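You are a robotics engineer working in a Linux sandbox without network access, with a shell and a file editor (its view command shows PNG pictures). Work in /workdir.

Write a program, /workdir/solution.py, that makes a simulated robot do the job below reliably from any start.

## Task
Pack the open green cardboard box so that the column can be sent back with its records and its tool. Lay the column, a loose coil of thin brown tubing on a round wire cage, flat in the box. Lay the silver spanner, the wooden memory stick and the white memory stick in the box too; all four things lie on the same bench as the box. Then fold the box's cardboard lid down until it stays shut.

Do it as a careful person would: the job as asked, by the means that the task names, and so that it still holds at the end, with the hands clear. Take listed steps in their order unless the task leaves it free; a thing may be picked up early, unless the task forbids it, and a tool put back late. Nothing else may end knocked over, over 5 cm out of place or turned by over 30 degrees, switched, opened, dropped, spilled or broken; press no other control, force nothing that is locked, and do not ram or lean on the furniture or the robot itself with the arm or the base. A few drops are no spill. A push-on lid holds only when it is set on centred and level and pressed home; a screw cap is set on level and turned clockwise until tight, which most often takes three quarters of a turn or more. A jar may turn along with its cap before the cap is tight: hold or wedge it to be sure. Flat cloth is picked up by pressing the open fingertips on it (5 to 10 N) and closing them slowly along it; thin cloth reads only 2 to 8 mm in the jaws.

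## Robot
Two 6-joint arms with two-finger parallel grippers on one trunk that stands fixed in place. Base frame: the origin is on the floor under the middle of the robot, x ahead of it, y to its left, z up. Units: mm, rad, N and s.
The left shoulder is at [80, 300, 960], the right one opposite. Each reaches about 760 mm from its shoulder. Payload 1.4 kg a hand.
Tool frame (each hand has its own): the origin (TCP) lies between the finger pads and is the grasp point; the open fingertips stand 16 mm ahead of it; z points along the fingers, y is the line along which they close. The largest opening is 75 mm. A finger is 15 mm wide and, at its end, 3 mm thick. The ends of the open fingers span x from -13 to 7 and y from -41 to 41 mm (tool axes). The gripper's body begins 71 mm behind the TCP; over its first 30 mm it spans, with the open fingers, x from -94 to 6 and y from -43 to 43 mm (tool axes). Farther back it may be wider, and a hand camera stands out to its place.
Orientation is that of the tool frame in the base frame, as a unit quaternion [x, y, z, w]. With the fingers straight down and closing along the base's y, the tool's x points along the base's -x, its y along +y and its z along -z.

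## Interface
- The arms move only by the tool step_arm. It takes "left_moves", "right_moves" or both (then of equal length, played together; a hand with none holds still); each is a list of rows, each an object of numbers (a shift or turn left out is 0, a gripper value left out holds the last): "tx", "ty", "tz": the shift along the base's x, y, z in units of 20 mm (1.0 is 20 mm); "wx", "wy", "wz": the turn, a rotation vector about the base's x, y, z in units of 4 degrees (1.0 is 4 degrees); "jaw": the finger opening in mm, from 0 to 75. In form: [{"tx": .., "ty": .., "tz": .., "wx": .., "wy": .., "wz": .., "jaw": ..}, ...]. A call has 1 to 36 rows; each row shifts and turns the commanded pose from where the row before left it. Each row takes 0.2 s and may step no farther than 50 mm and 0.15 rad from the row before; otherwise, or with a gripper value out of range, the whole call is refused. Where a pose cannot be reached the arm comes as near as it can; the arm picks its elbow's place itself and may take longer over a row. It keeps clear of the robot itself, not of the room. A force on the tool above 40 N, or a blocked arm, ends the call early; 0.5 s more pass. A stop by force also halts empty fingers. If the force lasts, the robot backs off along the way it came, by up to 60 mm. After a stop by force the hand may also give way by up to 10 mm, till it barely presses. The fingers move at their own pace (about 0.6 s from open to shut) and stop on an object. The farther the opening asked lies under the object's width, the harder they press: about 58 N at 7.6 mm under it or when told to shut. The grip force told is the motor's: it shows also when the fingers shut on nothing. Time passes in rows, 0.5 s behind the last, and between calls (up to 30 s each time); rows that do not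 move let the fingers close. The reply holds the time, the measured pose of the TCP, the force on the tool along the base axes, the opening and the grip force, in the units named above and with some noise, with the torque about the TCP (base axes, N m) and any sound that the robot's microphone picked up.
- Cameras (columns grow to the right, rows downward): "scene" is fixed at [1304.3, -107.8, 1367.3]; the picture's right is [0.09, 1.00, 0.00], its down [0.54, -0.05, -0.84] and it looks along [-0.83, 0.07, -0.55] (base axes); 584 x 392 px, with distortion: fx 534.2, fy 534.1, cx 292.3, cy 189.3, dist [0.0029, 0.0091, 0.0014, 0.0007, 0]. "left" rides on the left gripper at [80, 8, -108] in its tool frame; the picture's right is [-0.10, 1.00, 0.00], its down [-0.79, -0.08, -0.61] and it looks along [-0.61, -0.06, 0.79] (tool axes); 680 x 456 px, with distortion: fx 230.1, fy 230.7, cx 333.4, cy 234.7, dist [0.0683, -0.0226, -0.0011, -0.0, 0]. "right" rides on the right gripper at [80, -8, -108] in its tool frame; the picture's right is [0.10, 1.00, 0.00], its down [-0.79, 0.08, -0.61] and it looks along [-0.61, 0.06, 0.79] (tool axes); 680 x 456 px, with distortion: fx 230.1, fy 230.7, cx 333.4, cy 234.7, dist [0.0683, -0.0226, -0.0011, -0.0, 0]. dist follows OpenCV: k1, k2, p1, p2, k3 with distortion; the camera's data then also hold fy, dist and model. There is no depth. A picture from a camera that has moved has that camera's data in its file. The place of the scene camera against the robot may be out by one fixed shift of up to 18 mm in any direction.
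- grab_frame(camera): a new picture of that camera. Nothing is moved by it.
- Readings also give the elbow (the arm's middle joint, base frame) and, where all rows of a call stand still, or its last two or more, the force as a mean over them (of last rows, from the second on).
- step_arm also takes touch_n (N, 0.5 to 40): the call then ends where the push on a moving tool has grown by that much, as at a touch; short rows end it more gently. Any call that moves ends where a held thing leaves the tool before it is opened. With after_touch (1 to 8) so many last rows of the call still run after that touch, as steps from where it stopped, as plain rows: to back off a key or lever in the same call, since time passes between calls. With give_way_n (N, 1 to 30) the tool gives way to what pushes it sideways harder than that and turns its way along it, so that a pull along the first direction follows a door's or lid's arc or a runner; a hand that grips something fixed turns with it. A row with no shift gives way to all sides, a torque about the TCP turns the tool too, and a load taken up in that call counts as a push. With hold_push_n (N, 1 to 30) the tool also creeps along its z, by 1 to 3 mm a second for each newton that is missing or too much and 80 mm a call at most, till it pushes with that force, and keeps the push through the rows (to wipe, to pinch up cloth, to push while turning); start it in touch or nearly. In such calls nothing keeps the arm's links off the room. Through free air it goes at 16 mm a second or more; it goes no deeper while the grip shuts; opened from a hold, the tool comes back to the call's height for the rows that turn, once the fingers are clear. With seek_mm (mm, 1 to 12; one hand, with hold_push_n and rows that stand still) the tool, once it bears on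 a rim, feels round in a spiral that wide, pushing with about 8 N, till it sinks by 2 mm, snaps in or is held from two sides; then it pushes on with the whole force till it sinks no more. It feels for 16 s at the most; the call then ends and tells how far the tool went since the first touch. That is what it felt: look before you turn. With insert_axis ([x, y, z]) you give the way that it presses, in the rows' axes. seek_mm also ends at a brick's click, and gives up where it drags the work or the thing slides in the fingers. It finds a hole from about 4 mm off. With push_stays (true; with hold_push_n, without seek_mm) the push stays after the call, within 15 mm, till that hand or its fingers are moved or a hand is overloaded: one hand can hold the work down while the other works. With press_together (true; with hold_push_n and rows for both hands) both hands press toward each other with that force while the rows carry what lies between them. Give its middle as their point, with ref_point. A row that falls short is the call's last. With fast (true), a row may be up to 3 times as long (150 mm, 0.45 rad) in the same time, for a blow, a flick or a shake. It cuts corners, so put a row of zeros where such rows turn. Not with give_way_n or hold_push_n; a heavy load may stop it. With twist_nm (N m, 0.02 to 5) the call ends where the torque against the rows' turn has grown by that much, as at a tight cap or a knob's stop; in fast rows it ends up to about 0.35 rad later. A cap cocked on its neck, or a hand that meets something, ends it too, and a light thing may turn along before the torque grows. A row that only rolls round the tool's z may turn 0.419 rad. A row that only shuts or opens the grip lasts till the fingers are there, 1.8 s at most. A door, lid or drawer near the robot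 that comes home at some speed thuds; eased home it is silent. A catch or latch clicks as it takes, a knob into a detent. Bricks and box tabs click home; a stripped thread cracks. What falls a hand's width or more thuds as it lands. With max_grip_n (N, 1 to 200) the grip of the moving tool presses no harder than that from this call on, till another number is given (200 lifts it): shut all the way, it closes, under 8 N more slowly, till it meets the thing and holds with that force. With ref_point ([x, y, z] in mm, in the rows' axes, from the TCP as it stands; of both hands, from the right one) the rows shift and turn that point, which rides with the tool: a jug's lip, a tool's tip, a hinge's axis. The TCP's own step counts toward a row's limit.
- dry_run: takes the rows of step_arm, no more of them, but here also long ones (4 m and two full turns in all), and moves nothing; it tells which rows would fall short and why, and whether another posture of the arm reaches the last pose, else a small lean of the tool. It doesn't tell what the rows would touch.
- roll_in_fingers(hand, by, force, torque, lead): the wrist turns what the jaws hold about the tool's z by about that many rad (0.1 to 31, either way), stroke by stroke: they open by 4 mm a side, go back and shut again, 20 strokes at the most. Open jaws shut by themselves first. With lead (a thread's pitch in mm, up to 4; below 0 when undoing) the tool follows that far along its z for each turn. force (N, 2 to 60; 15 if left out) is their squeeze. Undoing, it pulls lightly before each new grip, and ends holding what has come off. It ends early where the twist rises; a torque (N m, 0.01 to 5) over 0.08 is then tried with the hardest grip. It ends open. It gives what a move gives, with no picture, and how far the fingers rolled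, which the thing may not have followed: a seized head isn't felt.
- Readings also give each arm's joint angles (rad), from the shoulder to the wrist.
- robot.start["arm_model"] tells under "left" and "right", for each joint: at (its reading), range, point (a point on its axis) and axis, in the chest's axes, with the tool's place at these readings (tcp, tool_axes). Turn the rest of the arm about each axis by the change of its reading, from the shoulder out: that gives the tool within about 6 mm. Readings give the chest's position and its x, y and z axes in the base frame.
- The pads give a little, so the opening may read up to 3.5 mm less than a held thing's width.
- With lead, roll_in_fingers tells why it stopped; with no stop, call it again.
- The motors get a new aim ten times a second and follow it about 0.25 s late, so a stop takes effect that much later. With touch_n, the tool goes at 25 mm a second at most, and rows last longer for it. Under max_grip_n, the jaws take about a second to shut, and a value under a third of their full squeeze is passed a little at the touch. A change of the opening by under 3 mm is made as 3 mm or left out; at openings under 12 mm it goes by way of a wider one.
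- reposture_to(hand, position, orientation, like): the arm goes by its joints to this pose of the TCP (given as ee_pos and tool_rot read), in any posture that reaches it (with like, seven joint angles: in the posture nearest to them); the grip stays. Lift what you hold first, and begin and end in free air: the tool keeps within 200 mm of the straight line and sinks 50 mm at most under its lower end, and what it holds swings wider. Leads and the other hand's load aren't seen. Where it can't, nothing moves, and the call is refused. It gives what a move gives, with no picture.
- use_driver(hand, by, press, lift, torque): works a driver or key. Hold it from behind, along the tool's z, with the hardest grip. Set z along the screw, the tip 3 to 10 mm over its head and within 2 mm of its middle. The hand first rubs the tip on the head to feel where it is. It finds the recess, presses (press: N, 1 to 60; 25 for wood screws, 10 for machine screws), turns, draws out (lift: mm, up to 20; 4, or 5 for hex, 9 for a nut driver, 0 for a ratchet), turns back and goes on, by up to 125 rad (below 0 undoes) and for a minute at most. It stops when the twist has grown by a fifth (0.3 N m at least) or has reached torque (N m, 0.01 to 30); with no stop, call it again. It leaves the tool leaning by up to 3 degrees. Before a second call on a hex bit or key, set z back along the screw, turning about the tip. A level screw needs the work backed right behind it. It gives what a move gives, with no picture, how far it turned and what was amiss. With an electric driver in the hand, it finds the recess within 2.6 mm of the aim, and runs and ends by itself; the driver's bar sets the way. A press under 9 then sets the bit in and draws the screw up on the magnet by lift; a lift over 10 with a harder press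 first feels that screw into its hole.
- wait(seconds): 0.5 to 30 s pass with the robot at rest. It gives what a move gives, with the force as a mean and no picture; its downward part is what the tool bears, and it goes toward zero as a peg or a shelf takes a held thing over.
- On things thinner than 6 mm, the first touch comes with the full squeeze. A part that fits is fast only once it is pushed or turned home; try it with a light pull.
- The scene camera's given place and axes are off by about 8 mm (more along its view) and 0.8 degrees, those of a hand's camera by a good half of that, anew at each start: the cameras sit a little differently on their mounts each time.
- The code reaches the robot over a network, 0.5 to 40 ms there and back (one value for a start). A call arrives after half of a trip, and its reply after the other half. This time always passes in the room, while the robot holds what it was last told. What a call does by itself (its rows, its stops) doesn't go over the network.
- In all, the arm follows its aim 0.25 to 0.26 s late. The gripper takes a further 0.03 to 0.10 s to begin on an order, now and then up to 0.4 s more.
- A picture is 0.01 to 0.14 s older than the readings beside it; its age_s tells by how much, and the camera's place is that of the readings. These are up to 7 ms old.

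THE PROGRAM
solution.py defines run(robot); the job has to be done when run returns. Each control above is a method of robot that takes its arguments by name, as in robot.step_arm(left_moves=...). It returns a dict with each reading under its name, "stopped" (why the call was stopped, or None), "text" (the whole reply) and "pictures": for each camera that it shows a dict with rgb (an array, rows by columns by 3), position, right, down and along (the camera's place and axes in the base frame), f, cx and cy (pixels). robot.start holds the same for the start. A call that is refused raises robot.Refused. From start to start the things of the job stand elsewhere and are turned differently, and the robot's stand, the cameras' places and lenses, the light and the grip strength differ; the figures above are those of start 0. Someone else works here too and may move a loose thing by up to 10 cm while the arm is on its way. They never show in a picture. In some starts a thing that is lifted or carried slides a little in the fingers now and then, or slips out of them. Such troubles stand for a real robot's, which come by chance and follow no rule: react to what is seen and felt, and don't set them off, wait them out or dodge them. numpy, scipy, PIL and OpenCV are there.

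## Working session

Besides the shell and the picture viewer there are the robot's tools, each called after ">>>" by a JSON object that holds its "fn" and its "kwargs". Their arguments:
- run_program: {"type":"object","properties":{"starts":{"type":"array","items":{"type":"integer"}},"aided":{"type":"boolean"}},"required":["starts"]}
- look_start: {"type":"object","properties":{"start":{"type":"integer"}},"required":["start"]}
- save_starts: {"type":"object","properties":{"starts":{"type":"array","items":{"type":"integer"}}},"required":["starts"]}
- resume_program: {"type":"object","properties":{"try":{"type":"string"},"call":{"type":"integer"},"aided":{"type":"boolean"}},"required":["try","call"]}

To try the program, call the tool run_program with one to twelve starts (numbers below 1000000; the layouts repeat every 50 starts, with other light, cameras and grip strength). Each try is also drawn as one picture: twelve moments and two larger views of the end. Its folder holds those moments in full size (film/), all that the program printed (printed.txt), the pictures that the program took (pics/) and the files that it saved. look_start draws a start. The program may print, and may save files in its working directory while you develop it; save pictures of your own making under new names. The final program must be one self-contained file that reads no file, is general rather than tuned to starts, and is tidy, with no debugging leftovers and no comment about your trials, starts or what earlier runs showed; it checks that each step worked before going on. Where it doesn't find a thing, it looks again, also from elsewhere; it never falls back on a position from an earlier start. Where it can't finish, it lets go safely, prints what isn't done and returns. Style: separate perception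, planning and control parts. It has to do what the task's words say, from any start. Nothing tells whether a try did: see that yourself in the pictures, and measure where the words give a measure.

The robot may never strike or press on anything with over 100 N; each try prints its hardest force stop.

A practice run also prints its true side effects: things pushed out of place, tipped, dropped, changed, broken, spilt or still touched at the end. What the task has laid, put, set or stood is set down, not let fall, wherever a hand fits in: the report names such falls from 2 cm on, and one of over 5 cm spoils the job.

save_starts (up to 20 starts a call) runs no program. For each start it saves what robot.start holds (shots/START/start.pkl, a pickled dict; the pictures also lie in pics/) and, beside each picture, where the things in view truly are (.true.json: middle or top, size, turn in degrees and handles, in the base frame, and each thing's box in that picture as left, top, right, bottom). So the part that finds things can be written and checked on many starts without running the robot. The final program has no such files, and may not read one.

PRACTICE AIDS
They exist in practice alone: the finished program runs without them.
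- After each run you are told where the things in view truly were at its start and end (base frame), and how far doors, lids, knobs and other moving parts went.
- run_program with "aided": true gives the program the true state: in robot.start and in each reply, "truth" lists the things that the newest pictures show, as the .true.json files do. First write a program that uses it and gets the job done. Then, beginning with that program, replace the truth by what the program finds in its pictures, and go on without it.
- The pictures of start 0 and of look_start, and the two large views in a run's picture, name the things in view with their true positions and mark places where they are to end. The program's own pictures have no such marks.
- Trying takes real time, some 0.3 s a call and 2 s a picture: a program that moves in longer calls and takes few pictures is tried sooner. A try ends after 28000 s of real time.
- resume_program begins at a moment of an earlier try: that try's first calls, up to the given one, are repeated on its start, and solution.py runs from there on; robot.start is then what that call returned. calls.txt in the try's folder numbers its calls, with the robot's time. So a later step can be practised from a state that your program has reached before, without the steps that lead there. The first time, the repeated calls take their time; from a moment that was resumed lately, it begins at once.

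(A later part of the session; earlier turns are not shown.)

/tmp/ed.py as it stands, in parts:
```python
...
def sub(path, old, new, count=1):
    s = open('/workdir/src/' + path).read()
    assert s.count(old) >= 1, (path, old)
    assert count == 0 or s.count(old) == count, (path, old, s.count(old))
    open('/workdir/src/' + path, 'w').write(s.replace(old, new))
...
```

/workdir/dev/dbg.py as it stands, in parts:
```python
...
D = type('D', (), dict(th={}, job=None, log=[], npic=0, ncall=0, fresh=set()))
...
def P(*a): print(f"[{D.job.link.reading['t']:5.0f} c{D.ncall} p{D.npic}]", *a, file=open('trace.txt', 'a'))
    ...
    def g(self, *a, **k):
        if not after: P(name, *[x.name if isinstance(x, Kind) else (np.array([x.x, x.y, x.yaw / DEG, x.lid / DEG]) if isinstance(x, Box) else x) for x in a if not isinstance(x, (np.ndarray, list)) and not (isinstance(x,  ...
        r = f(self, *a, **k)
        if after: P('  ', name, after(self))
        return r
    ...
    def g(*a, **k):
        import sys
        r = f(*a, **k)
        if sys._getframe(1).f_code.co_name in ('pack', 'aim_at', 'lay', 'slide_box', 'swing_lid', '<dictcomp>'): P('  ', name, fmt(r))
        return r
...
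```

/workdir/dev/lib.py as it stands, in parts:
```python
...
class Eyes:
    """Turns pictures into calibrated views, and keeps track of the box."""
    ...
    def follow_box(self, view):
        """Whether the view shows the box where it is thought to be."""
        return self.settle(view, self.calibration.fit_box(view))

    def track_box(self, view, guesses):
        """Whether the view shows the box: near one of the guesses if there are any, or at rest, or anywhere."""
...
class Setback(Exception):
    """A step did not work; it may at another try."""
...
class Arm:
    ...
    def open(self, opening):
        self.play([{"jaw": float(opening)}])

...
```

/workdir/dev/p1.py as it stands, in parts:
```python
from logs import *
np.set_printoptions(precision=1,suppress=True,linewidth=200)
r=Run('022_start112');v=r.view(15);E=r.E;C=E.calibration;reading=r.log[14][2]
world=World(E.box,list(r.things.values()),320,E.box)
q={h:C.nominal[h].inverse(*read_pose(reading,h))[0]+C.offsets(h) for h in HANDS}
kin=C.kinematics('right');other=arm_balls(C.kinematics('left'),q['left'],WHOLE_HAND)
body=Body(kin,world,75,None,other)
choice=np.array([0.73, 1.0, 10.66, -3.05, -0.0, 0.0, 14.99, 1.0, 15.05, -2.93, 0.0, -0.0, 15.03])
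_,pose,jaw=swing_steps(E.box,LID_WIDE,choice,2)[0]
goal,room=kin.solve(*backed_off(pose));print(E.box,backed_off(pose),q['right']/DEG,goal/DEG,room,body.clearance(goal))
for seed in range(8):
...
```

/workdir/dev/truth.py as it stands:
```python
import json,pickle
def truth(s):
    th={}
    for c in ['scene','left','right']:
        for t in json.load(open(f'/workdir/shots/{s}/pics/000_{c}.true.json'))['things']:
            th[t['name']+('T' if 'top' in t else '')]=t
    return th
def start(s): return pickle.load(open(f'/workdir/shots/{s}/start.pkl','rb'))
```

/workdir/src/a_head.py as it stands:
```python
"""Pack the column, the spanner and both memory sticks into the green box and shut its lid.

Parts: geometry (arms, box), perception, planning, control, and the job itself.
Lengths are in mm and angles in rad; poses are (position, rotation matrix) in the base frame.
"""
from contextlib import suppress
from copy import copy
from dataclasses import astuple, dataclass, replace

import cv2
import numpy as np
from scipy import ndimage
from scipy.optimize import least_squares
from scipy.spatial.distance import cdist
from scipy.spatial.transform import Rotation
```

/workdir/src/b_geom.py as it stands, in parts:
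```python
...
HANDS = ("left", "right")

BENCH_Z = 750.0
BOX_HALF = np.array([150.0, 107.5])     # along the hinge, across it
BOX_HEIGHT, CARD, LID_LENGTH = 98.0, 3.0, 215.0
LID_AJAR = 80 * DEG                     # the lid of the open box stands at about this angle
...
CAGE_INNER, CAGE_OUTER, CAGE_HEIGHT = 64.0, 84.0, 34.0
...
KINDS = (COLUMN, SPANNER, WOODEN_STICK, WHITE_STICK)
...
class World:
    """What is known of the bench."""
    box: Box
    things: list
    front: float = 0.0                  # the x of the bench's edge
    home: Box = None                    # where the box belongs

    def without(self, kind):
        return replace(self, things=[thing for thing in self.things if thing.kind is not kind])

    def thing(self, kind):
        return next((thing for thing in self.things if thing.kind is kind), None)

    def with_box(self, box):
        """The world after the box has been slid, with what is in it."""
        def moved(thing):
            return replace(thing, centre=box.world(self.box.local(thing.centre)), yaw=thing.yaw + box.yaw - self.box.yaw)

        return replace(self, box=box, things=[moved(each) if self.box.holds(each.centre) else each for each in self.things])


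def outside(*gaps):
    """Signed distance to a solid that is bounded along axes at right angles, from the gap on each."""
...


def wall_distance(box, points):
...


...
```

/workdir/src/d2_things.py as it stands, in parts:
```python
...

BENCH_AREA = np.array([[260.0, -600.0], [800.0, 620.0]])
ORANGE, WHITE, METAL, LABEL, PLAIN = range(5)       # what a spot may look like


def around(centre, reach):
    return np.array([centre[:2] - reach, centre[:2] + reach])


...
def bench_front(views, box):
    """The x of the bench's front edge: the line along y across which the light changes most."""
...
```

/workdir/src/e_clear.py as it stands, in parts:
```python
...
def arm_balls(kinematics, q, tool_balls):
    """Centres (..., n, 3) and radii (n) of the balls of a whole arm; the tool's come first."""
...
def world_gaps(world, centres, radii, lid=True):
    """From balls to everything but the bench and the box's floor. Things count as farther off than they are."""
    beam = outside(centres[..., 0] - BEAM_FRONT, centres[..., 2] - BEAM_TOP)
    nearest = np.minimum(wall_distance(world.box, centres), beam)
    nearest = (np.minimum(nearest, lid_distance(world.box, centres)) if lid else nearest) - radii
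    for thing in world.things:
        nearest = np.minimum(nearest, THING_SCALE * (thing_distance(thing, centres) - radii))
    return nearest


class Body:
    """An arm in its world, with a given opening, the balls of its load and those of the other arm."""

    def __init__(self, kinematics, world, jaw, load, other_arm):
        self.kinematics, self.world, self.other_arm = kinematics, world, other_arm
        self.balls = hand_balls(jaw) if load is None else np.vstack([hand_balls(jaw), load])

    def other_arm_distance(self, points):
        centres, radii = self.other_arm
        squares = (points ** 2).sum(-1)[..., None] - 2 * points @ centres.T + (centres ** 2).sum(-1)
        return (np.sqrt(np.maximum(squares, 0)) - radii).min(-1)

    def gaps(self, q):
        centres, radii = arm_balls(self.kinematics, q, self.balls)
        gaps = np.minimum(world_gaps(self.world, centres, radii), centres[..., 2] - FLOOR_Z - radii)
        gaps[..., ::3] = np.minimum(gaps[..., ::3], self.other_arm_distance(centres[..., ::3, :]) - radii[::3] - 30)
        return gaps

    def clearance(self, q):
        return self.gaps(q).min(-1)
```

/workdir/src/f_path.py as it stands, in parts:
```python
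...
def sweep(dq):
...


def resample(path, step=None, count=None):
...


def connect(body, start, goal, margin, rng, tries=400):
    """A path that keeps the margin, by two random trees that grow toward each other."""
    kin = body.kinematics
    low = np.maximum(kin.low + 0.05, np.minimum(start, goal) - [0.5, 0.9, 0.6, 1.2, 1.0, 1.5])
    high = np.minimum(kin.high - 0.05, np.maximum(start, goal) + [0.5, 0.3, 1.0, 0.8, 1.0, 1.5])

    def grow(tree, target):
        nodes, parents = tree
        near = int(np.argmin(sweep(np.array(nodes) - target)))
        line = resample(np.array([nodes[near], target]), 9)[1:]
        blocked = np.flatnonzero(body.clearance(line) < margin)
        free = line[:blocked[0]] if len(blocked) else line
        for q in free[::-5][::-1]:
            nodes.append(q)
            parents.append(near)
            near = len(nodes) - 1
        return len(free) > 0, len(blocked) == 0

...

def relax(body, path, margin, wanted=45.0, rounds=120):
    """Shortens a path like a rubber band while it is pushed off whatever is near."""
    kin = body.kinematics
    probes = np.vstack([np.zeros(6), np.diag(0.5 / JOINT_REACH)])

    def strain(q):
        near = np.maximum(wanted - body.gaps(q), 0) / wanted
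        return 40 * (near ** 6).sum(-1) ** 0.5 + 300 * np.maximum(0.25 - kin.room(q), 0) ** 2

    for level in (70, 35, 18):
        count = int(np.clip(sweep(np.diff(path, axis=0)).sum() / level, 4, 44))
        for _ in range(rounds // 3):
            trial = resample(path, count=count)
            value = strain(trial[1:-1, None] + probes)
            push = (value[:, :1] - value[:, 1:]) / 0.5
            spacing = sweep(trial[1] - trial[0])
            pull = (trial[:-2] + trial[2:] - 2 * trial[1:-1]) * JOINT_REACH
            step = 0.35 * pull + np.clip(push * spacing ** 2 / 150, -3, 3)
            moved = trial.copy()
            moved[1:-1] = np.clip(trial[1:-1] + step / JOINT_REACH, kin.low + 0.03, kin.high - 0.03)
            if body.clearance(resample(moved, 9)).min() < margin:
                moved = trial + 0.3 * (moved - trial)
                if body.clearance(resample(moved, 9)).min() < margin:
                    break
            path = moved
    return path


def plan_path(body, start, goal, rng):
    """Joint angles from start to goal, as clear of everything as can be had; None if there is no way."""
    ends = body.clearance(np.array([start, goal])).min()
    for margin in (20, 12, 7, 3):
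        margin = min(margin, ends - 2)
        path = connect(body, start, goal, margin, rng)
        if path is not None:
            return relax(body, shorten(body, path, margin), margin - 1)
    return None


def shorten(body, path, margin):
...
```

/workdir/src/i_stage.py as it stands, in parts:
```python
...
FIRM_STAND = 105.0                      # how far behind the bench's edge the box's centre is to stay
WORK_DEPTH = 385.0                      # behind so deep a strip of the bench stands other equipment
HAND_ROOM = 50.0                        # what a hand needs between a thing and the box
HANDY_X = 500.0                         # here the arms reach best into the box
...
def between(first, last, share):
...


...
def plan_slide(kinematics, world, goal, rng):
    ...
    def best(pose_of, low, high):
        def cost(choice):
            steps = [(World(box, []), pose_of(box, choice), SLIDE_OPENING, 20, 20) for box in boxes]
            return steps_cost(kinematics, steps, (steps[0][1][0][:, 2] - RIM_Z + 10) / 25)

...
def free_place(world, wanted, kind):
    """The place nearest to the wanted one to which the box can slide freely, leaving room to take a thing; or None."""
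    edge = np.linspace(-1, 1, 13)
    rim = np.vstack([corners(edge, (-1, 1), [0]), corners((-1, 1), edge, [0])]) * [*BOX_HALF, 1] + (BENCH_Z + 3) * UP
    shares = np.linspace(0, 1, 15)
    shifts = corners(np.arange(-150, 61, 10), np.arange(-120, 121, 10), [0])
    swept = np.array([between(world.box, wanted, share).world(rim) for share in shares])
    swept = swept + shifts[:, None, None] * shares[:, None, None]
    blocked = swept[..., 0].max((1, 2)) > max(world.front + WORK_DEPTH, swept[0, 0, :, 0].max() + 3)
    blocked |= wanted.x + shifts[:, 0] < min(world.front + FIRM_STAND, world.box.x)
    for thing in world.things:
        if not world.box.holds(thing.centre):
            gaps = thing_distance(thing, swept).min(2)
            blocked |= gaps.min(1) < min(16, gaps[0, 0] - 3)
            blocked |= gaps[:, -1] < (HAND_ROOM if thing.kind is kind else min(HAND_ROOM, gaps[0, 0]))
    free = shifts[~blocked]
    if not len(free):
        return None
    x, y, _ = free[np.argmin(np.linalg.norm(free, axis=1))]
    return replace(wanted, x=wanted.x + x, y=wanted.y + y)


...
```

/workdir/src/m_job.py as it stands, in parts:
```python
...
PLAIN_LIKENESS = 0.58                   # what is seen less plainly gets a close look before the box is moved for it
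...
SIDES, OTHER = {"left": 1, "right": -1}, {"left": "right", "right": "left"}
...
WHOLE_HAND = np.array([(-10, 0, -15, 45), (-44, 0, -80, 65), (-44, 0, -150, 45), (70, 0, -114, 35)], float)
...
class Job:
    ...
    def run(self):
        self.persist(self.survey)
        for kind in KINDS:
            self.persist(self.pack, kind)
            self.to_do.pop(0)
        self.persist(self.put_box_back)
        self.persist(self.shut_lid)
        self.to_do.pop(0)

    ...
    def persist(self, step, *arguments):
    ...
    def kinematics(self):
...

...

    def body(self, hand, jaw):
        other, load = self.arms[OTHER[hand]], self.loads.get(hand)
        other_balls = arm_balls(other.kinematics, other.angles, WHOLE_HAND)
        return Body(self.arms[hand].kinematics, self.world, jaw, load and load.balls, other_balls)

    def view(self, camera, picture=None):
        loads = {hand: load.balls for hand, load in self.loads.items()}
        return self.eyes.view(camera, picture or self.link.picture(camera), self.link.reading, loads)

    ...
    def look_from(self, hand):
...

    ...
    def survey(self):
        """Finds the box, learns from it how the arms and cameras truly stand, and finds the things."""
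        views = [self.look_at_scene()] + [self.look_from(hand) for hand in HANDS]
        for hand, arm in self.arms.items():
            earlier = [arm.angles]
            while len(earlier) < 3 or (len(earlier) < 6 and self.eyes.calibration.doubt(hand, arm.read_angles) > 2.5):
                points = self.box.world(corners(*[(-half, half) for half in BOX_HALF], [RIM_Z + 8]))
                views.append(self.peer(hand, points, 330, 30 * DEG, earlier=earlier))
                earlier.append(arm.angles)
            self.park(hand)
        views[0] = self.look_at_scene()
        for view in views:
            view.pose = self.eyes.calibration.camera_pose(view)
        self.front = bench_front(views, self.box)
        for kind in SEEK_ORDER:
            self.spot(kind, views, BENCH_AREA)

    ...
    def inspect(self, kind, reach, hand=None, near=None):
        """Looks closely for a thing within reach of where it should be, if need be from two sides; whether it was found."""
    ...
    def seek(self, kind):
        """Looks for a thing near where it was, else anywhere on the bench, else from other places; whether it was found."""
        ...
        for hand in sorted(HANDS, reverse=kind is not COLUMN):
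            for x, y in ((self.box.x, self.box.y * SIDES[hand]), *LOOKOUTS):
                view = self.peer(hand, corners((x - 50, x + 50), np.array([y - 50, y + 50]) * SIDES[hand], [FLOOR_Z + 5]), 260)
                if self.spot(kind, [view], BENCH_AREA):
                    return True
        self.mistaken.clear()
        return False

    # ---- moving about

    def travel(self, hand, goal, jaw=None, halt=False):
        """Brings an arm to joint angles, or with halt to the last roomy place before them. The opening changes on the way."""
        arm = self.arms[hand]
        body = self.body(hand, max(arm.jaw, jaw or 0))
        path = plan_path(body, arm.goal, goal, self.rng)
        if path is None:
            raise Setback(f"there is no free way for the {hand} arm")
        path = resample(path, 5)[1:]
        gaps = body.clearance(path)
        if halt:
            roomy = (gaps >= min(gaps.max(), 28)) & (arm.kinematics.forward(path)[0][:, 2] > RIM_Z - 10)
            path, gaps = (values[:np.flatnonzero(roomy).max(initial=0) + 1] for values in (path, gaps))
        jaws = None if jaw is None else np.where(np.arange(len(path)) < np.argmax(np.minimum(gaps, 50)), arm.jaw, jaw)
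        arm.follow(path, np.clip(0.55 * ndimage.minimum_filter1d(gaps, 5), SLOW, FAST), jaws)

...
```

View /workdir/view/s.png

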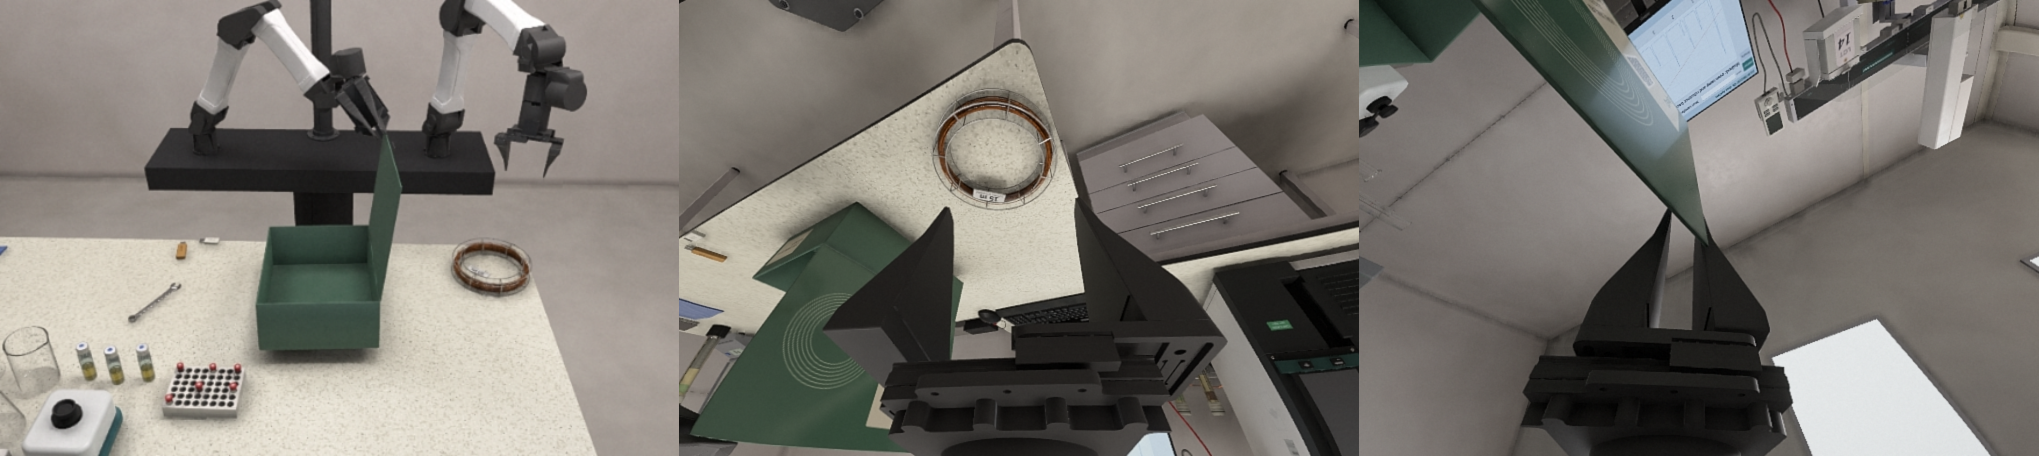

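```bash
cd /workdir/dev; sed -n '/273 c178 p66. pick/,/shut_lid/p' ../runs/022_start112/trace.txt | cut -c1-170 | grep -v "fit\|travel"; python - <<'E'
from logs import *
from truth import *
fr=pickle.load(open('front.pkl','rb'));import collections
R=collections.defaultdict(list)
for s in list(range(40))+list(range(100,140)):
    f=round((fr[s%50]-20)/50)*50+20
    for n,t in truth(s).items():
        c=t.get('centre') or t.get('top');R[n].append((c[0]-f,c[1],c[2],*(t.get('size') or [0,0,0])[:3]))
for n,v in R.items():
    if len(set(map(len,v)))==1: v=np.array(v);print(n,len(v),v.min(0)[:3].round(),v.max(0).round())
E
```

```text
[  273 c178 p66] pick right white memory stick None
[  273 c178 p66]    plan_transfer 4+1 grasp [89.6  7.2  6. ] -0.09 lay [-112.4  -22.2] [-177.4   -0.4    0.7]
[  280 c181 p68]    spot white memory stick ['r'] 0.47 [ 326.5 -245.5] err [-1.1  2. ] yaw 1
[  280 c181 p68]    plan_transfer 4+1 grasp [90.5  5.3  5.9] -0.05 lay [-112.4  -35.2] [-177.6   -0.    -0.4]
[  284 c184 p70]    is_there None
[  285 c187 p72]    spot white memory stick ['r'] 0.43 [ 360.  -312.3] err [ 1.7 19.5] yaw 166
[  285 c187 p72]    plan_transfer 0+1 grasp [-102.4    6.1    0.4] -0.04 lay [-112.7   -6.3] [-178.    -0.1   -1. ]
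[  295 c191 p74]    is_there [-0.7 -6.4 -0. ]
[  298 c194 p74]    settle right p [ 360.7 -315.9  775.1] miss [1.  0.1 1.4] F [0.8, 0.3, 1.2] jaw 42.0
[  300 c196 p74]    touch_down right p [ 359.9 -316.1  764.6] miss [0.2 0.1 3.9] F [-0.8, 0.3, 6.3] jaw 42.0
[  302 c197 p74]    grip right p [ 354.1 -314.8  764.1] miss [-5.6  1.3  3.4] F [-2.3, -0.9, 5.3] jaw 18.2
[  304 c199 p74] lay right
[  304 c200 p75]    plan_lay [-112.7   -6.3] [-178.    -0.1   -1. ]
[  317 c211 p77]    settle right p [443.3  23.9 777.9] miss [0.7 0.8 1.1] F [-6.2, -5.7, 0.8] jaw 18.2
[  319 c213 p77]    touch_down right p [443.2  23.6 773.2] miss [0.4 0.5 6.4] F [-0.5, -0.9, 2.8] jaw 18.2
[  320 c214 p77]    open right p [443.8  24.1 771.9] miss [1.  1.  5.1] F [-0.1, 0.5, 1.5] jaw 33.4
[  325 c220 p79]    spot white memory stick ['r'] 0.81 [452.7  21.3] err [-8.6 -2. ] yaw -175
[  325 c221 p80] shut_lid
capillary column 80 [ 71. 250. 767.] [244. 452. 767. 168. 168.  34.]
column boxT 79 [  80. -100.  753.] [246. 159. 753. 290. 200.]
wooden memory stick 80 [  15. -413.  755.] [216. -89. 755.  21.  64.  10.]
white memory stick 80 [   9. -455.  754.] [ 209. -194.  754.   19.   45.    8.]
10 mm spanner 80 [  97. -439.  753.] [258. -91. 753. 141.  23.   7.]
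column box lid 80 [  -9. -162.  955.] [296. 223. 955.   0.   0.   0.]
column box 72 [  80. -100.  799.] [246. 100. 799. 300. 215.  98.]
headspace cap 57 [ 435. -414.  821.] [ 443. -160.  821.   21.   22.   11.]
headspace vial 58 [ 435. -414.  787.] [ 443. -160.  787.   22.   22.   74.]
vial cap 51 [ 434. -200.  782.] [477. -93. 782.  12.  12.   7.]
sample vial 11 [ 434. -200.  768.] [434. -93. 768.  12.  12.  31.]
lab beaker 17 [ 445. -500.  797.] [ 445. -350.  797.   75.   71.   95.]
microfibre cloth 2 [ 143. -712.  753.] [ 143. -712.  753.    0.    0.    0.]
preparation rack 1 [ 470. -200.  761.] [ 470. -200.  761.  122.   93.   22.]
```

```bash
cd /workdir; cp -r src /tmp/src_before_corridor; cat > /tmp/e7.py <<'E'
import sys; sys.path.insert(0,'/workdir/dev')
from ed import *
sub('i_stage.py', "WORK_DEPTH = 385.0                      # behind so deep a strip of the bench stands other equipment\n", "")
sub('b_geom.py', "BENCH_Z = 750.0\n", "BENCH_Z = 750.0\nWORK_DEPTH, GEAR_HEIGHT = 405.0, 100.0  # behind so deep a strip of the bench stands other equipment\n")
sub('i_stage.py', "max(world.front + WORK_DEPTH, ", "max(world.front + WORK_DEPTH - 20, ")
sub('i_stage.py', "steps = [(World(box, []), pose_of", "steps = [(World(box, [], world.front), pose_of")
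sub('b_geom.py', "    front: float = 0.0                  # the x of the bench's edge", "    front: float                        # the x of the bench's edge")
sub('e_clear.py', '''    nearest = np.minimum(wall_distance(world.box, centres), beam)
''', '''    gear = outside(world.front + WORK_DEPTH - centres[..., 0], centres[..., 2] - BENCH_Z - GEAR_HEIGHT)
    nearest = np.minimum.reduce([wall_distance(world.box, centres), beam, gear])
''')
between('e_clear.py', "class Body:", "    def other_arm_distance", '''class Body:
    """An arm in its world, with the openings that its fingers will have, the balls of its load and those of the other arm."""

    def __init__(self, kinematics, world, jaws, load, other_arm):
        self.kinematics, self.world, self.other_arm = kinematics, world, other_arm
        self.balls = np.unique(np.vstack([*map(hand_balls, np.round(jaws)), *([] if load is None else [load])]), axis=0)

''')
sub('d2_things.py', '''BENCH_AREA = np.array([[260.0, -600.0], [800.0, 620.0]])
''', '')
sub('d2_things.py', '''def around(centre, reach):''', '''def work_area(front):
    return np.array([[front - CAGE_OUTER, -600.0], [front + WORK_DEPTH, 620.0]])


def around(centre, reach):''')
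sub('m_job.py', "BENCH_AREA", "work_area(self.front)", 0)
between('m_job.py', "    def body(self", "    def view(self", '''    def body(self, hand, *jaws):
        other, load = self.arms[OTHER[hand]], self.loads.get(hand)
        other_balls = arm_balls(other.kinematics, other.angles, WHOLE_HAND)
        return Body(self.arms[hand].kinematics, self.world, jaws, load and load.balls, other_balls)

''')
sub('m_job.py', "        body = self.body(hand, max(arm.jaw, jaw or 0))", "        body = self.body(hand, arm.jaw, jaw or arm.jaw)")
sub('m_job.py', '''[self.look_from(hand) for hand in HANDS]
        for hand, arm in self.arms.items():
            earlier''', '''[self.look_from(hand) for hand in HANDS]
        self.front = bench_front(views, self.box)
        for hand, arm in self.arms.items():
            earlier''')
sub('m_job.py', '''        self.persist(self.survey)
        for kind in KINDS:
''', '''        self.persist(self.survey)
        for kind in KINDS[1:]:
            if kind not in self.things or self.things[kind].likeness < PLAIN_LIKENESS:
                self.persist(self.locate, kind)
        for kind in KINDS:
''')
sub('m_job.py', '''    # ---- moving about
''', '''    def locate(self, kind):
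        """Makes sure where a thing lies, so that neither a hand nor the box runs into it."""
        if not (self.seek(kind) and self.inspect(kind, 40)):
            raise Setback(f"the {kind.name} is not to be found")

    # ---- moving about
''')

between('f_path.py', "def connect(body", "    low = np.maximum", '''def connect(kin, is_free, start, goal, rng, tries=400):
    """A free path, by two random trees that grow toward each other."""
''')
sub('f_path.py', "np.flatnonzero(body.clearance(line) < margin)", "np.flatnonzero(~is_free(line))")
sub('f_path.py', "def relax(body, path, margin, wanted=45.0, rounds=120):", "def relax(body, is_free, path, wanted=45.0, rounds=120):")
sub('f_path.py', "if body.clearance(resample(moved, 9)).min() < margin:", "if not is_free(resample(moved, 9)).all():", 0)
between('f_path.py', "def plan_path(body", None, '''def shorten(is_free, path):
    kept, index = [path[0]], 0
    while index < len(path) - 1:
        index = next((j for j in range(len(path) - 1, index + 1, -1) if is_free(resample(path[[index, j]], 9)).all()), index + 1)
        kept.append(path[index])
    return np.array(kept)


def plan_path(body, start, goal, rng):
    """Joint angles from start to goal, as clear of everything as can be had; None if there is no way."""
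    ends = np.array([start, goal])
    at_ends = body.clearance(ends) - 2

    def keeps(margin, growth, q):
        """Whether angles keep the margin; toward an end that has less room, less will do."""
        return body.clearance(q) >= np.minimum(margin, np.min(at_ends + growth * sweep(q[:, None] - ends), 1))

    for margin, growth in ((20, 0.08), (12, 0.04), (7, 0.02), (3, 0)):
        path = connect(body.kinematics, partial(keeps, margin, growth), start, goal, rng)
        if path is not None:
            return relax(body, partial(keeps, margin - 1, 0.8 * growth), shorten(partial(keeps, margin, growth), path))
    return None


''')
sub('a_head.py', "from dataclasses import astuple, dataclass, replace\n", "from dataclasses import astuple, dataclass, replace\nfrom functools import partial\n")
E
python /tmp/e7.py; cat >> dev/dbg.py <<'E'
_plan_path = plan_path
D.paths = []
def plan_path(body, start, goal, rng):
    t0 = time.process_time(); p = _plan_path(body, start, goal, rng); w = body.world
    D.paths.append((dict(body.kinematics.__dict__), astuple(w.box), [(t.kind.name, t.centre, t.yaw) for t in w.things], w.front, body.balls, body.other_arm, start, goal, p, D.ncall))
    pickle.dump(D.paths, open('paths.pkl', 'wb'))
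    if p is not None:
        q = resample(p, 5); g = body.clearance(q); mid = g[20:-20].min(initial=99)
        if g.min() < 12 or time.process_time() - t0 > 4: P(f'   PATH ends {g[0]:.0f} {g[-1]:.0f} min {g.min():.0f} mid {mid:.0f} len {len(q) * 5} cpu {time.process_time() - t0:.1f}')
    return p
E
dev/build.sh dev/dbg.py; grep -n "World(" src/*; cd dev; sed -i 's/Body(kin,world,75,/Body(kin,world,(75,15),/' p1.py; time OMP_NUM_THREADS=1 python p1.py | tail -7; python - <<'E'
from logs import *
from truth import *
fr=pickle.load(open('front.pkl','rb'));out=[]
for s in range(100,140):
    st=start(s);E=Eyes(st);v=E.view('scene',st['pictures']['scene'],st,{});E.track_box(v,());V=[v]
    for h in HANDS: V.append(E.view(h,st['pictures'][h],st,{}));E.follow_box(V[-1])
    out.append(int(bench_front(V,E.box)-(round((fr[s%50]-20)/50)*50+20)))
print(out)
E
```

```text
src/i_stage.py:31:            steps = [(World(box, [], world.front), pose_of(box, choice), SLIDE_OPENING, 20, 20) for box in boxes]
src/m_job.py:74:        return World(self.box, list(self.things.values()), self.front, Box(*astuple(self.box) + self.way_home))
253 [101. 101. 101. 101. 101. 101. 101. 101. 101. 101. 101. 101. 101. 101. 100.  76.  49.  40.  43.  45.  38.  30.  34.  37.  28.  28.] 72
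264 [101. 101. 101. 101. 101. 100. 100.  99.  99.  99.  98.  98.  97.  97.  92.  51.  35.  39.  56.  43.  30.  31.  35.  24.] 72
248 [101. 101. 101. 101. 101. 101. 101. 101. 101. 100. 100. 100.  93.  82.  69.  54.  43.  39.  42.  43.  40.  33.  36.  29.  28.] 75
242 [101. 101. 101. 101. 101. 101. 101. 101. 100. 100. 100. 100.  96.  77.  56.  46.  48.  52.  45.  35.  29.  33.  29.  28.  28.] 75
246 [101. 101. 101. 101. 101. 101. 101. 101. 101. 101. 101.  80.  60.  52.  52.  46.  40.  31.  30.  35.  34.  35.  35.  33.  31.] 74
242 [101. 101. 101. 101. 101. 101. 101. 100. 100. 100. 100.  94.  69.  49.  39.  43.  52.  45.  37.  27.  33.  32.  27.  32.  28.] 3
240 [101. 101. 101. 101. 101. 101. 100. 100. 100.  99.  99.  99.  81.  61.  43.  39.  48.  50.  44.  33.  27.  32.  30.  28.] 75
[-6, 2, -4, 4, 24, -8, -6, -2, -14, 2, 0, -2, -2, 0, -4, -2, -2, -2, 0, -12, 2, 0, -14, 0, 2, -10, 0, 0, -8, -6, 0, -2, 0, 0, -2, 0, 0, 2, -2, -4]
real	0m8.216s
user	0m8.122s
sys	0m0.064s
```

>>> {"fn": "run_program", "kwargs": {"starts": [112,100,102,104,106,107,108,109,110,113,114,117], "aided": true}}

```text
start 112: the program ran to its end; ended at 313 s after 234 calls; force stops 0; side effects: none; picture: runs/024_start112/film.png
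truly, at the start (base frame, mm): capillary column middle [422.0, 391.0, 767.0], turned -129.0 degrees; column box top [557.0, 28.0, 753.0], turned 3.0 degrees; wooden memory stick middle [368.0, -300.0, 755.0], turned 99.0 degrees; white memory stick middle [329.0, -245.0, 754.0], turned 179.0 degrees; 10 mm spanner middle [549.0, -309.0, 753.0], turned 152.0 degrees; column box lid middle [552.0, 117.0, 955.0], turned to 79.9 degrees (shut 0.0, open 100.0); column box middle [557.0, 28.0, 799.0], turned 3.0 degrees; headspace cap middle [755.0, -260.0, 821.0], turned -90.0 degrees; headspace cap middle [755.0, -364.0, 821.0], turned -90.0 degrees; headspace cap middle [763.0, -312.0, 821.0], turned -90.0 degrees; headspace vial middle [755.0, -260.0, 787.0], turned -90.0 degrees; headspace vial middle [755.0, -364.0, 787.0], turned -90.0 degrees; headspace vial middle [763.0, -312.0, 787.0], turned -90.0 degrees; vial cap middle [754.0, -200.0, 782.0], turned -90.0 degrees; vial cap middle [754.0, -143.0, 782.0], turned -90.0 degrees; lab beaker middle [765.0, -450.0, 797.0], turned -90.0 degrees
truly, at the end (base frame, mm): capillary column middle [593.0, 35.0, 771.0], turned -121.0 degrees; column box top [557.0, 28.0, 753.0], turned 3.0 degrees; wooden memory stick middle [571.0, 21.0, 759.0], turned 118.0 degrees; column box lid middle [557.0, 28.0, 849.0], turned to -0.0 degrees (shut 0.0, open 100.0); microfibre cloth middle [463.0, -812.0, 753.0], its own corners [[364.0, -710.0, 753.0], [359.0, -904.0, 753.0], [555.0, -911.0, 753.0], [560.0, -716.0, 754.0]], 100% lying open; headspace cap middle [755.0, -364.0, 821.0], turned -90.0 degrees
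truly, parts that move: column box lid turns from 0 (shut) to 100 (open) degrees: 79.9 at the start, -0 to 96.7 on the way, -0 at the end
The box is packed and shut.

start 100: the program ran to its end; ended at 277 s after 215 calls; force stops 0; side effects: none; picture: runs/024_start100/film.png
truly, at the start (base frame, mm): capillary column middle [661.0, 278.0, 767.0], turned 115.0 degrees; column box top [600.0, -25.0, 753.0], turned -22.0 degrees; wooden memory stick middle [510.0, -304.0, 755.0], turned 107.0 degrees; white memory stick middle [516.0, -450.0, 754.0], turned -115.0 degrees; 10 mm spanner middle [618.0, -279.0, 753.0], turned 57.0 degrees; column box lid middle [633.0, 57.0, 955.0], turned to 79.9 degrees (shut 0.0, open 100.0); column box middle [600.0, -25.0, 799.0], turned -22.0 degrees
truly, at the end (base frame, mm): capillary column middle [654.0, -38.0, 771.0], turned 51.0 degrees; white memory stick middle [494.0, -11.0, 758.0], turned -114.0 degrees; column box lid middle [603.0, -23.0, 849.0], turned to -0.0 degrees (shut 0.0, open 100.0)
truly, parts that move: column box lid turns from 0 (shut) to 100 (open) degrees: 79.9 at the start, -0 to 80 on the way, -0 at the end
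The box is packed and shut.

start 102: the program ran to its end; ended at 395 s after 281 calls; force stops 0; side effects: none; picture: runs/024_start102/film.png
truly, at the start (base frame, mm): capillary column middle [446.0, 296.0, 767.0], turned 177.0 degrees; column box top [576.0, 3.0, 753.0], turned 90.0 degrees; wooden memory stick middle [453.0, -376.0, 755.0], turned 148.0 degrees; white memory stick middle [552.0, -211.0, 754.0], turned -160.0 degrees; 10 mm spanner middle [598.0, -327.0, 753.0], turned 41.0 degrees; column box lid middle [487.0, 3.0, 955.0], turned to 79.9 degrees (shut 0.0, open 100.0); column box middle [576.0, 3.0, 799.0], turned 90.0 degrees
truly, at the end (base frame, mm): column box lid middle [576.0, 4.0, 849.0], turned to -0.0 degrees (shut 0.0, open 100.0)
truly, parts that move: column box lid turns from 0 (shut) to 100 (open) degrees: 79.9 at the start, -0 to 97.2 on the way, -0 at the end; vortex switch turns from -10 (shut) to 10 (open) degrees: -10 at the start, -10 to -10 on the way, -10 at the end
The box is packed and shut.

start 104: the program ran to its end; ended at 332 s after 245 calls; force stops 0; side effects: none; picture: runs/024_start104/film.png
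truly, at the start (base frame, mm): capillary column middle [601.0, 354.0, 767.0], turned 148.0 degrees; column box top [536.0, 37.0, 753.0], turned 34.0 degrees; wooden memory stick middle [511.0, -207.0, 755.0], turned 170.0 degrees; white memory stick middle [503.0, -376.0, 754.0], turned -88.0 degrees; 10 mm spanner middle [596.0, -297.0, 753.0], turned -113.0 degrees; column box lid middle [487.0, 111.0, 955.0], turned to 79.9 degrees (shut 0.0, open 100.0); column box middle [536.0, 37.0, 799.0], turned 34.0 degrees; headspace cap middle [805.0, -260.0, 821.0], turned -90.0 degrees; headspace cap middle [805.0, -364.0, 821.0], turned -90.0 degrees; headspace cap middle [813.0, -312.0, 821.0], turned -90.0 degrees; headspace vial middle [805.0, -260.0, 787.0], turned -90.0 degrees; headspace vial middle [805.0, -364.0, 787.0], turned -90.0 degrees; headspace vial middle [813.0, -312.0, 787.0], turned -90.0 degrees; vial cap middle [804.0, -200.0, 782.0], turned -90.0 degrees; vial cap middle [804.0, -143.0, 782.0], turned -90.0 degrees
truly, at the end (base frame, mm): capillary column middle [563.0, 65.0, 771.0], turned 103.0 degrees; white memory stick middle [448.0, -40.0, 758.0], turned -58.0 degrees; column box lid middle [538.0, 37.0, 849.0], turned to -0.0 degrees (shut 0.0, open 100.0)
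truly, parts that move: column box lid turns from 0 (shut) to 100 (open) degrees: 79.9 at the start, -0 to 79.9 on the way, -0 at the end; sys key slides from 0 (shut) to 3 (open) mm: -0 at the start, -0 to -0 on the way, -0 at the end; menu key slides from 0 (shut) to 3 (open) mm: -0 at the start, -0 to -0 on the way, -0 at the end; second alt key slides from 0 (shut) to 3 (open) mm: -0 at the start, -0 to -0 on the way, -0 at the end; second ctrl key slides from 0 (shut) to 3 (open) mm: -0 at the start, -0 to -0 on the way, -0 at the end; left key slides from 0 (shut) to 3 (open) mm: -0 at the start, -0 to -0 on the way, -0 at the end; space key slides from 0 (shut) to 3 (open) mm: -0 at the start, -0 to -0 on the way, -0 at the end; down key slides from 0 (shut) to 3 (open) mm: -0 at the start, -0 to -0 on the way, -0 at the end
The box is packed and shut.

start 106: the program ran to its end; ended at 402 s after 299 calls; force stops 0; side effects: none; picture: runs/024_start106/film.png
truly, at the start (base frame, mm): capillary column middle [592.0, 341.0, 767.0], turned -60.0 degrees; column box top [507.0, 1.0, 753.0], turned 74.0 degrees; wooden memory stick middle [562.0, -213.0, 755.0], turned 68.0 degrees; white memory stick middle [435.0, -388.0, 754.0], turned 45.0 degrees; 10 mm spanner middle [593.0, -333.0, 753.0], turned 160.0 degrees; column box lid middle [422.0, 26.0, 955.0], turned to 79.9 degrees (shut 0.0, open 100.0); column box middle [507.0, 1.0, 799.0], turned 74.0 degrees; headspace cap middle [805.0, -260.0, 821.0], turned -90.0 degrees; headspace cap middle [805.0, -364.0, 821.0], turned -90.0 degrees; headspace cap middle [813.0, -312.0, 821.0], turned -90.0 degrees; headspace vial middle [805.0, -260.0, 787.0], turned -90.0 degrees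; headspace vial middle [805.0, -364.0, 787.0], turned -90.0 degrees; headspace vial middle [813.0, -312.0, 787.0], turned -90.0 degrees; vial cap middle [804.0, -200.0, 782.0], turned -90.0 degrees
truly, at the end (base frame, mm): capillary column middle [515.0, 51.0, 771.0], turned 41.0 degrees; column box top [508.0, 4.0, 753.0], turned 73.0 degrees; wooden memory stick middle [524.0, 40.0, 759.0], turned -173.0 degrees; white memory stick middle [558.0, -66.0, 758.0], turned -107.0 degrees; column box lid middle [508.0, 4.0, 849.0], turned to -0.0 degrees (shut 0.0, open 100.0)
truly, parts that move: column box lid turns from 0 (shut) to 100 (open) degrees: 79.9 at the start, -0 to 79.9 on the way, -0 at the end; vortex switch turns from -10 (shut) to 10 (open) degrees: -10 at the start, -10 to -10 on the way, -10 at the end
The box is packed and shut.

start 107: the program ran to its end; ended at 572 s after 382 calls; force stops 0; side effects: none; picture: runs/024_start107/film.png
truly, at the start (base frame, mm): capillary column middle [704.0, 359.0, 767.0], turned 147.0 degrees; column box top [550.0, -2.0, 753.0], turned 89.0 degrees; wooden memory stick middle [647.0, -239.0, 755.0], turned 7.0 degrees; white memory stick middle [575.0, -393.0, 754.0], turned -113.0 degrees; 10 mm spanner middle [695.0, -399.0, 753.0], turned 105.0 degrees; column box lid middle [461.0, 0.0, 955.0], turned to 79.9 degrees (shut 0.0, open 100.0); column box middle [550.0, -2.0, 799.0], turned 89.0 degrees
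truly, at the end (base frame, mm): capillary column middle [545.0, 48.0, 771.0], turned 41.0 degrees; 10 mm spanner middle [565.0, -60.0, 757.0], turned -1.0 degrees; column box lid middle [551.0, 2.0, 849.0], turned to -0.0 degrees (shut 0.0, open 100.0)
truly, parts that move: column box lid turns from 0 (shut) to 100 (open) degrees: 79.9 at the start, -0 to 97.8 on the way, -0 at the end; vortex switch turns from -10 (shut) to 10 (open) degrees: -10 at the start, -10 to -10 on the way, -10 at the end
Setback: the spanner lies less handily than it did
Setback: the fingers have missed the spanner
Setback: the right arm was stopped in row 3 (right hand): the held thing left the tool; the commanded pose is now the measured one
The box is packed and shut.

start 108: the program ran to its end; ended at 413 s after 296 calls; force stops 0; side effects: none; picture: runs/024_start108/film.png
truly, at the start (base frame, mm): capillary column middle [504.0, 388.0, 767.0], turned -84.0 degrees; column box top [634.0, 111.0, 753.0], turned -2.0 degrees; wooden memory stick middle [508.0, -145.0, 755.0], turned -104.0 degrees; white memory stick middle [467.0, -251.0, 754.0], turned 2.0 degrees; 10 mm spanner middle [678.0, -236.0, 753.0], turned -146.0 degrees; column box lid middle [637.0, 200.0, 955.0], turned to 79.9 degrees (shut 0.0, open 100.0)
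truly, at the end (base frame, mm): column box lid middle [628.0, 110.0, 849.0], turned to -0.0 degrees (shut 0.0, open 100.0); microfibre cloth middle [563.0, -762.0, 753.0], its own corners [[464.0, -660.0, 753.0], [459.0, -854.0, 753.0], [655.0, -861.0, 753.0], [660.0, -666.0, 754.0]], 100% lying open
truly, parts that move: column box lid turns from 0 (shut) to 100 (open) degrees: 79.9 at the start, -0 to 97.3 on the way, -0 at the end
Setback: the right arm is held up
The box is packed and shut.

start 109: the program ran to its end; ended at 283 s after 215 calls; force stops 0; side effects: none; picture: runs/024_start109/film.png
truly, at the start (base frame, mm): capillary column middle [444.0, 303.0, 767.0], turned 14.0 degrees; column box top [555.0, -19.0, 753.0], turned -16.0 degrees; wooden memory stick middle [518.0, -220.0, 755.0], turned -167.0 degrees; white memory stick middle [389.0, -392.0, 754.0], turned -130.0 degrees; 10 mm spanner middle [538.0, -360.0, 753.0], turned 61.0 degrees; column box lid middle [580.0, 66.0, 955.0], turned to 79.9 degrees (shut 0.0, open 100.0); column box middle [555.0, -19.0, 799.0], turned -16.0 degrees; headspace cap middle [805.0, -260.0, 821.0], turned -90.0 degrees; headspace cap middle [805.0, -364.0, 821.0], turned -90.0 degrees; headspace cap middle [813.0, -312.0, 821.0], turned -90.0 degrees; headspace vial middle [805.0, -260.0, 787.0], turned -90.0 degrees; headspace vial middle [805.0, -364.0, 787.0], turned -90.0 degrees; headspace vial middle [813.0, -312.0, 787.0], turned -90.0 degrees; vial cap middle [804.0, -200.0, 782.0], turned -90.0 degrees; vial cap middle [804.0, -143.0, 782.0], turned -90.0 degrees
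truly, at the end (base frame, mm): capillary column middle [602.0, -25.0, 771.0], turned -88.0 degrees; white memory stick middle [437.0, -1.0, 758.0], turned -107.0 degrees; column box lid middle [555.0, -16.0, 849.0], turned to -0.0 degrees (shut 0.0, open 100.0)
truly, parts that move: column box lid turns from 0 (shut) to 100 (open) degrees: 79.9 at the start, -0 to 96.1 on the way, -0 at the end
The box is packed and shut.

start 110: the program ran to its end; ended at 398 s after 287 calls; force stops 0; side effects: none; picture: runs/024_start110/film.png
truly, at the start (base frame, mm): capillary column middle [596.0, 324.0, 767.0], turned 129.0 degrees; column box top [522.0, -20.0, 753.0], turned 87.0 degrees; wooden memory stick middle [493.0, -283.0, 755.0], turned -64.0 degrees; white memory stick middle [502.0, -233.0, 754.0], turned -81.0 degrees; 10 mm spanner middle [547.0, -362.0, 753.0], turned 159.0 degrees; column box lid middle [433.0, -15.0, 955.0], turned to 79.9 degrees (shut 0.0, open 100.0); column box middle [522.0, -20.0, 799.0], turned 87.0 degrees; headspace cap middle [805.0, -310.0, 821.0], turned -90.0 degrees; headspace vial middle [805.0, -310.0, 787.0], turned -90.0 degrees; vial cap middle [804.0, -250.0, 782.0], turned -90.0 degrees; headspace cap middle [813.0, -362.0, 821.0], turned -90.0 degrees; headspace cap middle [805.0, -414.0, 821.0], turned -90.0 degrees; vial cap middle [804.0, -193.0, 782.0], turned -90.0 degrees; headspace vial middle [813.0, -362.0, 787.0], turned -90.0 degrees; headspace vial middle [805.0, -414.0, 787.0], turned -90.0 degrees; vial cap middle [804.0, -150.0, 782.0], turned -90.0 degrees
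truly, at the end (base frame, mm): column box lid middle [525.0, -20.0, 849.0], turned to -0.0 degrees (shut 0.0, open 100.0)
truly, parts that move: column box lid turns from 0 (shut) to 100 (open) degrees: 79.9 at the start, -0 to 88.2 on the way, -0 at the end; vortex switch turns from -10 (shut) to 10 (open) degrees: -10 at the start, -10 to -10 on the way, -10 at the end
The box is packed and shut.

start 113: the program ran to its end; ended at 456 s after 321 calls; force stops 0; side effects: none; picture: runs/024_start113/film.png
truly, at the start (base frame, mm): capillary column middle [587.0, 331.0, 767.0], turned 174.0 degrees; column box top [613.0, 43.0, 753.0], turned 82.0 degrees; wooden memory stick middle [422.0, -183.0, 755.0], turned 93.0 degrees; white memory stick middle [472.0, -334.0, 754.0], turned 87.0 degrees; 10 mm spanner middle [592.0, -328.0, 753.0], turned -172.0 degrees; column box lid middle [525.0, 56.0, 955.0], turned to 79.9 degrees (shut 0.0, open 100.0); headspace cap middle [805.0, -314.0, 821.0], turned -90.0 degrees; column box middle [613.0, 43.0, 799.0], turned 82.0 degrees; headspace cap middle [813.0, -262.0, 821.0], turned -90.0 degrees; headspace cap middle [805.0, -210.0, 821.0], turned -90.0 degrees; headspace vial middle [813.0, -262.0, 787.0], turned -90.0 degrees; headspace vial middle [805.0, -210.0, 787.0], turned -90.0 degrees; lab beaker middle [815.0, -400.0, 797.0], turned -90.0 degrees; vial cap middle [804.0, -150.0, 782.0], turned -90.0 degrees; sample vial middle [804.0, -150.0, 768.0], turned -90.0 degrees
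truly, at the end (base frame, mm): column box lid middle [612.0, 45.0, 849.0], turned to -0.0 degrees (shut 0.0, open 100.0); microfibre cloth middle [513.0, -762.0, 753.0], its own corners [[414.0, -660.0, 753.0], [409.0, -854.0, 753.0], [605.0, -861.0, 753.0], [610.0, -666.0, 754.0]], 100% lying open
truly, parts that move: column box lid turns from 0 (shut) to 100 (open) degrees: 79.9 at the start, -0 to 82.5 on the way, -0 at the end
The box is packed and shut.

start 114: the program ran to its end; ended at 351 s after 259 calls; force stops 0; side effects: none; picture: runs/024_start114/film.png
truly, at the start (base frame, mm): capillary column middle [579.0, 309.0, 767.0], turned 117.0 degrees; column box top [572.0, -31.0, 753.0], turned 81.0 degrees; wooden memory stick middle [395.0, -245.0, 755.0], turned 172.0 degrees; white memory stick middle [421.0, -317.0, 754.0], turned 2.0 degrees; 10 mm spanner middle [589.0, -318.0, 753.0], turned -7.0 degrees; column box lid middle [484.0, -18.0, 955.0], turned to 79.9 degrees (shut 0.0, open 100.0); column box middle [572.0, -31.0, 799.0], turned 81.0 degrees; headspace cap middle [805.0, -260.0, 821.0], turned -90.0 degrees; headspace cap middle [805.0, -364.0, 821.0], turned -90.0 degrees; headspace cap middle [813.0, -312.0, 821.0], turned -90.0 degrees; headspace vial middle [805.0, -260.0, 787.0], turned -90.0 degrees; headspace vial middle [805.0, -364.0, 787.0], turned -90.0 degrees; headspace vial middle [813.0, -312.0, 787.0], turned -90.0 degrees
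truly, at the end (base frame, mm): capillary column middle [568.0, 13.0, 771.0], turned 22.0 degrees; wooden memory stick middle [611.0, -136.0, 759.0], turned 163.0 degrees; column box lid middle [571.0, -30.0, 849.0], turned to -0.0 degrees (shut 0.0, open 100.0)
truly, parts that move: column box lid turns from 0 (shut) to 100 (open) degrees: 79.9 at the start, -0 to 98 on the way, -0 at the end; vortex switch turns from -10 (shut) to 10 (open) degrees: -10 at the start, -10 to -10 on the way, -10 at the end
The box is packed and shut.

start 117: the program ran to its end; ended at 375 s after 276 calls; force stops 0; side effects: none; picture: runs/024_start117/film.png
truly, at the start (base frame, mm): capillary column middle [424.0, 383.0, 767.0], turned -12.0 degrees; column box top [538.0, 69.0, 753.0], turned 88.0 degrees; wooden memory stick middle [335.0, -201.0, 755.0], turned 160.0 degrees; white memory stick middle [505.0, -194.0, 754.0], turned 88.0 degrees; 10 mm spanner middle [503.0, -323.0, 753.0], turned -111.0 degrees; column box lid middle [449.0, 71.0, 955.0], turned to 79.9 degrees (shut 0.0, open 100.0); column box middle [538.0, 69.0, 799.0], turned 88.0 degrees; headspace cap middle [755.0, -314.0, 821.0], turned -90.0 degrees; headspace vial middle [755.0, -314.0, 787.0], turned -90.0 degrees; headspace cap middle [763.0, -262.0, 821.0], turned -90.0 degrees; headspace cap middle [755.0, -210.0, 821.0], turned -90.0 degrees; headspace vial middle [763.0, -262.0, 787.0], turned -90.0 degrees; headspace vial middle [755.0, -210.0, 787.0], turned -90.0 degrees; lab beaker middle [765.0, -400.0, 797.0], turned -90.0 degrees; vial cap middle [754.0, -150.0, 782.0], turned -90.0 degrees; sample vial middle [754.0, -150.0, 768.0], turned -90.0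 degrees
truly, at the end (base frame, mm): column box lid middle [536.0, 68.0, 849.0], turned to -0.0 degrees (shut 0.0, open 100.0); microfibre cloth middle [463.0, -762.0, 753.0], its own corners [[364.0, -660.0, 753.0], [359.0, -854.0, 753.0], [555.0, -861.0, 753.0], [560.0, -666.0, 754.0]], 100% lying open
truly, parts that move: column box lid turns from 0 (shut) to 100 (open) degrees: 79.9 at the start, -0 to 97.9 on the way, -0 at the end; vortex switch turns from -10 (shut) to 10 (open) degrees: -10 at the start, -10 to -10 on the way, -10 at the end
The box is packed and shut.
```

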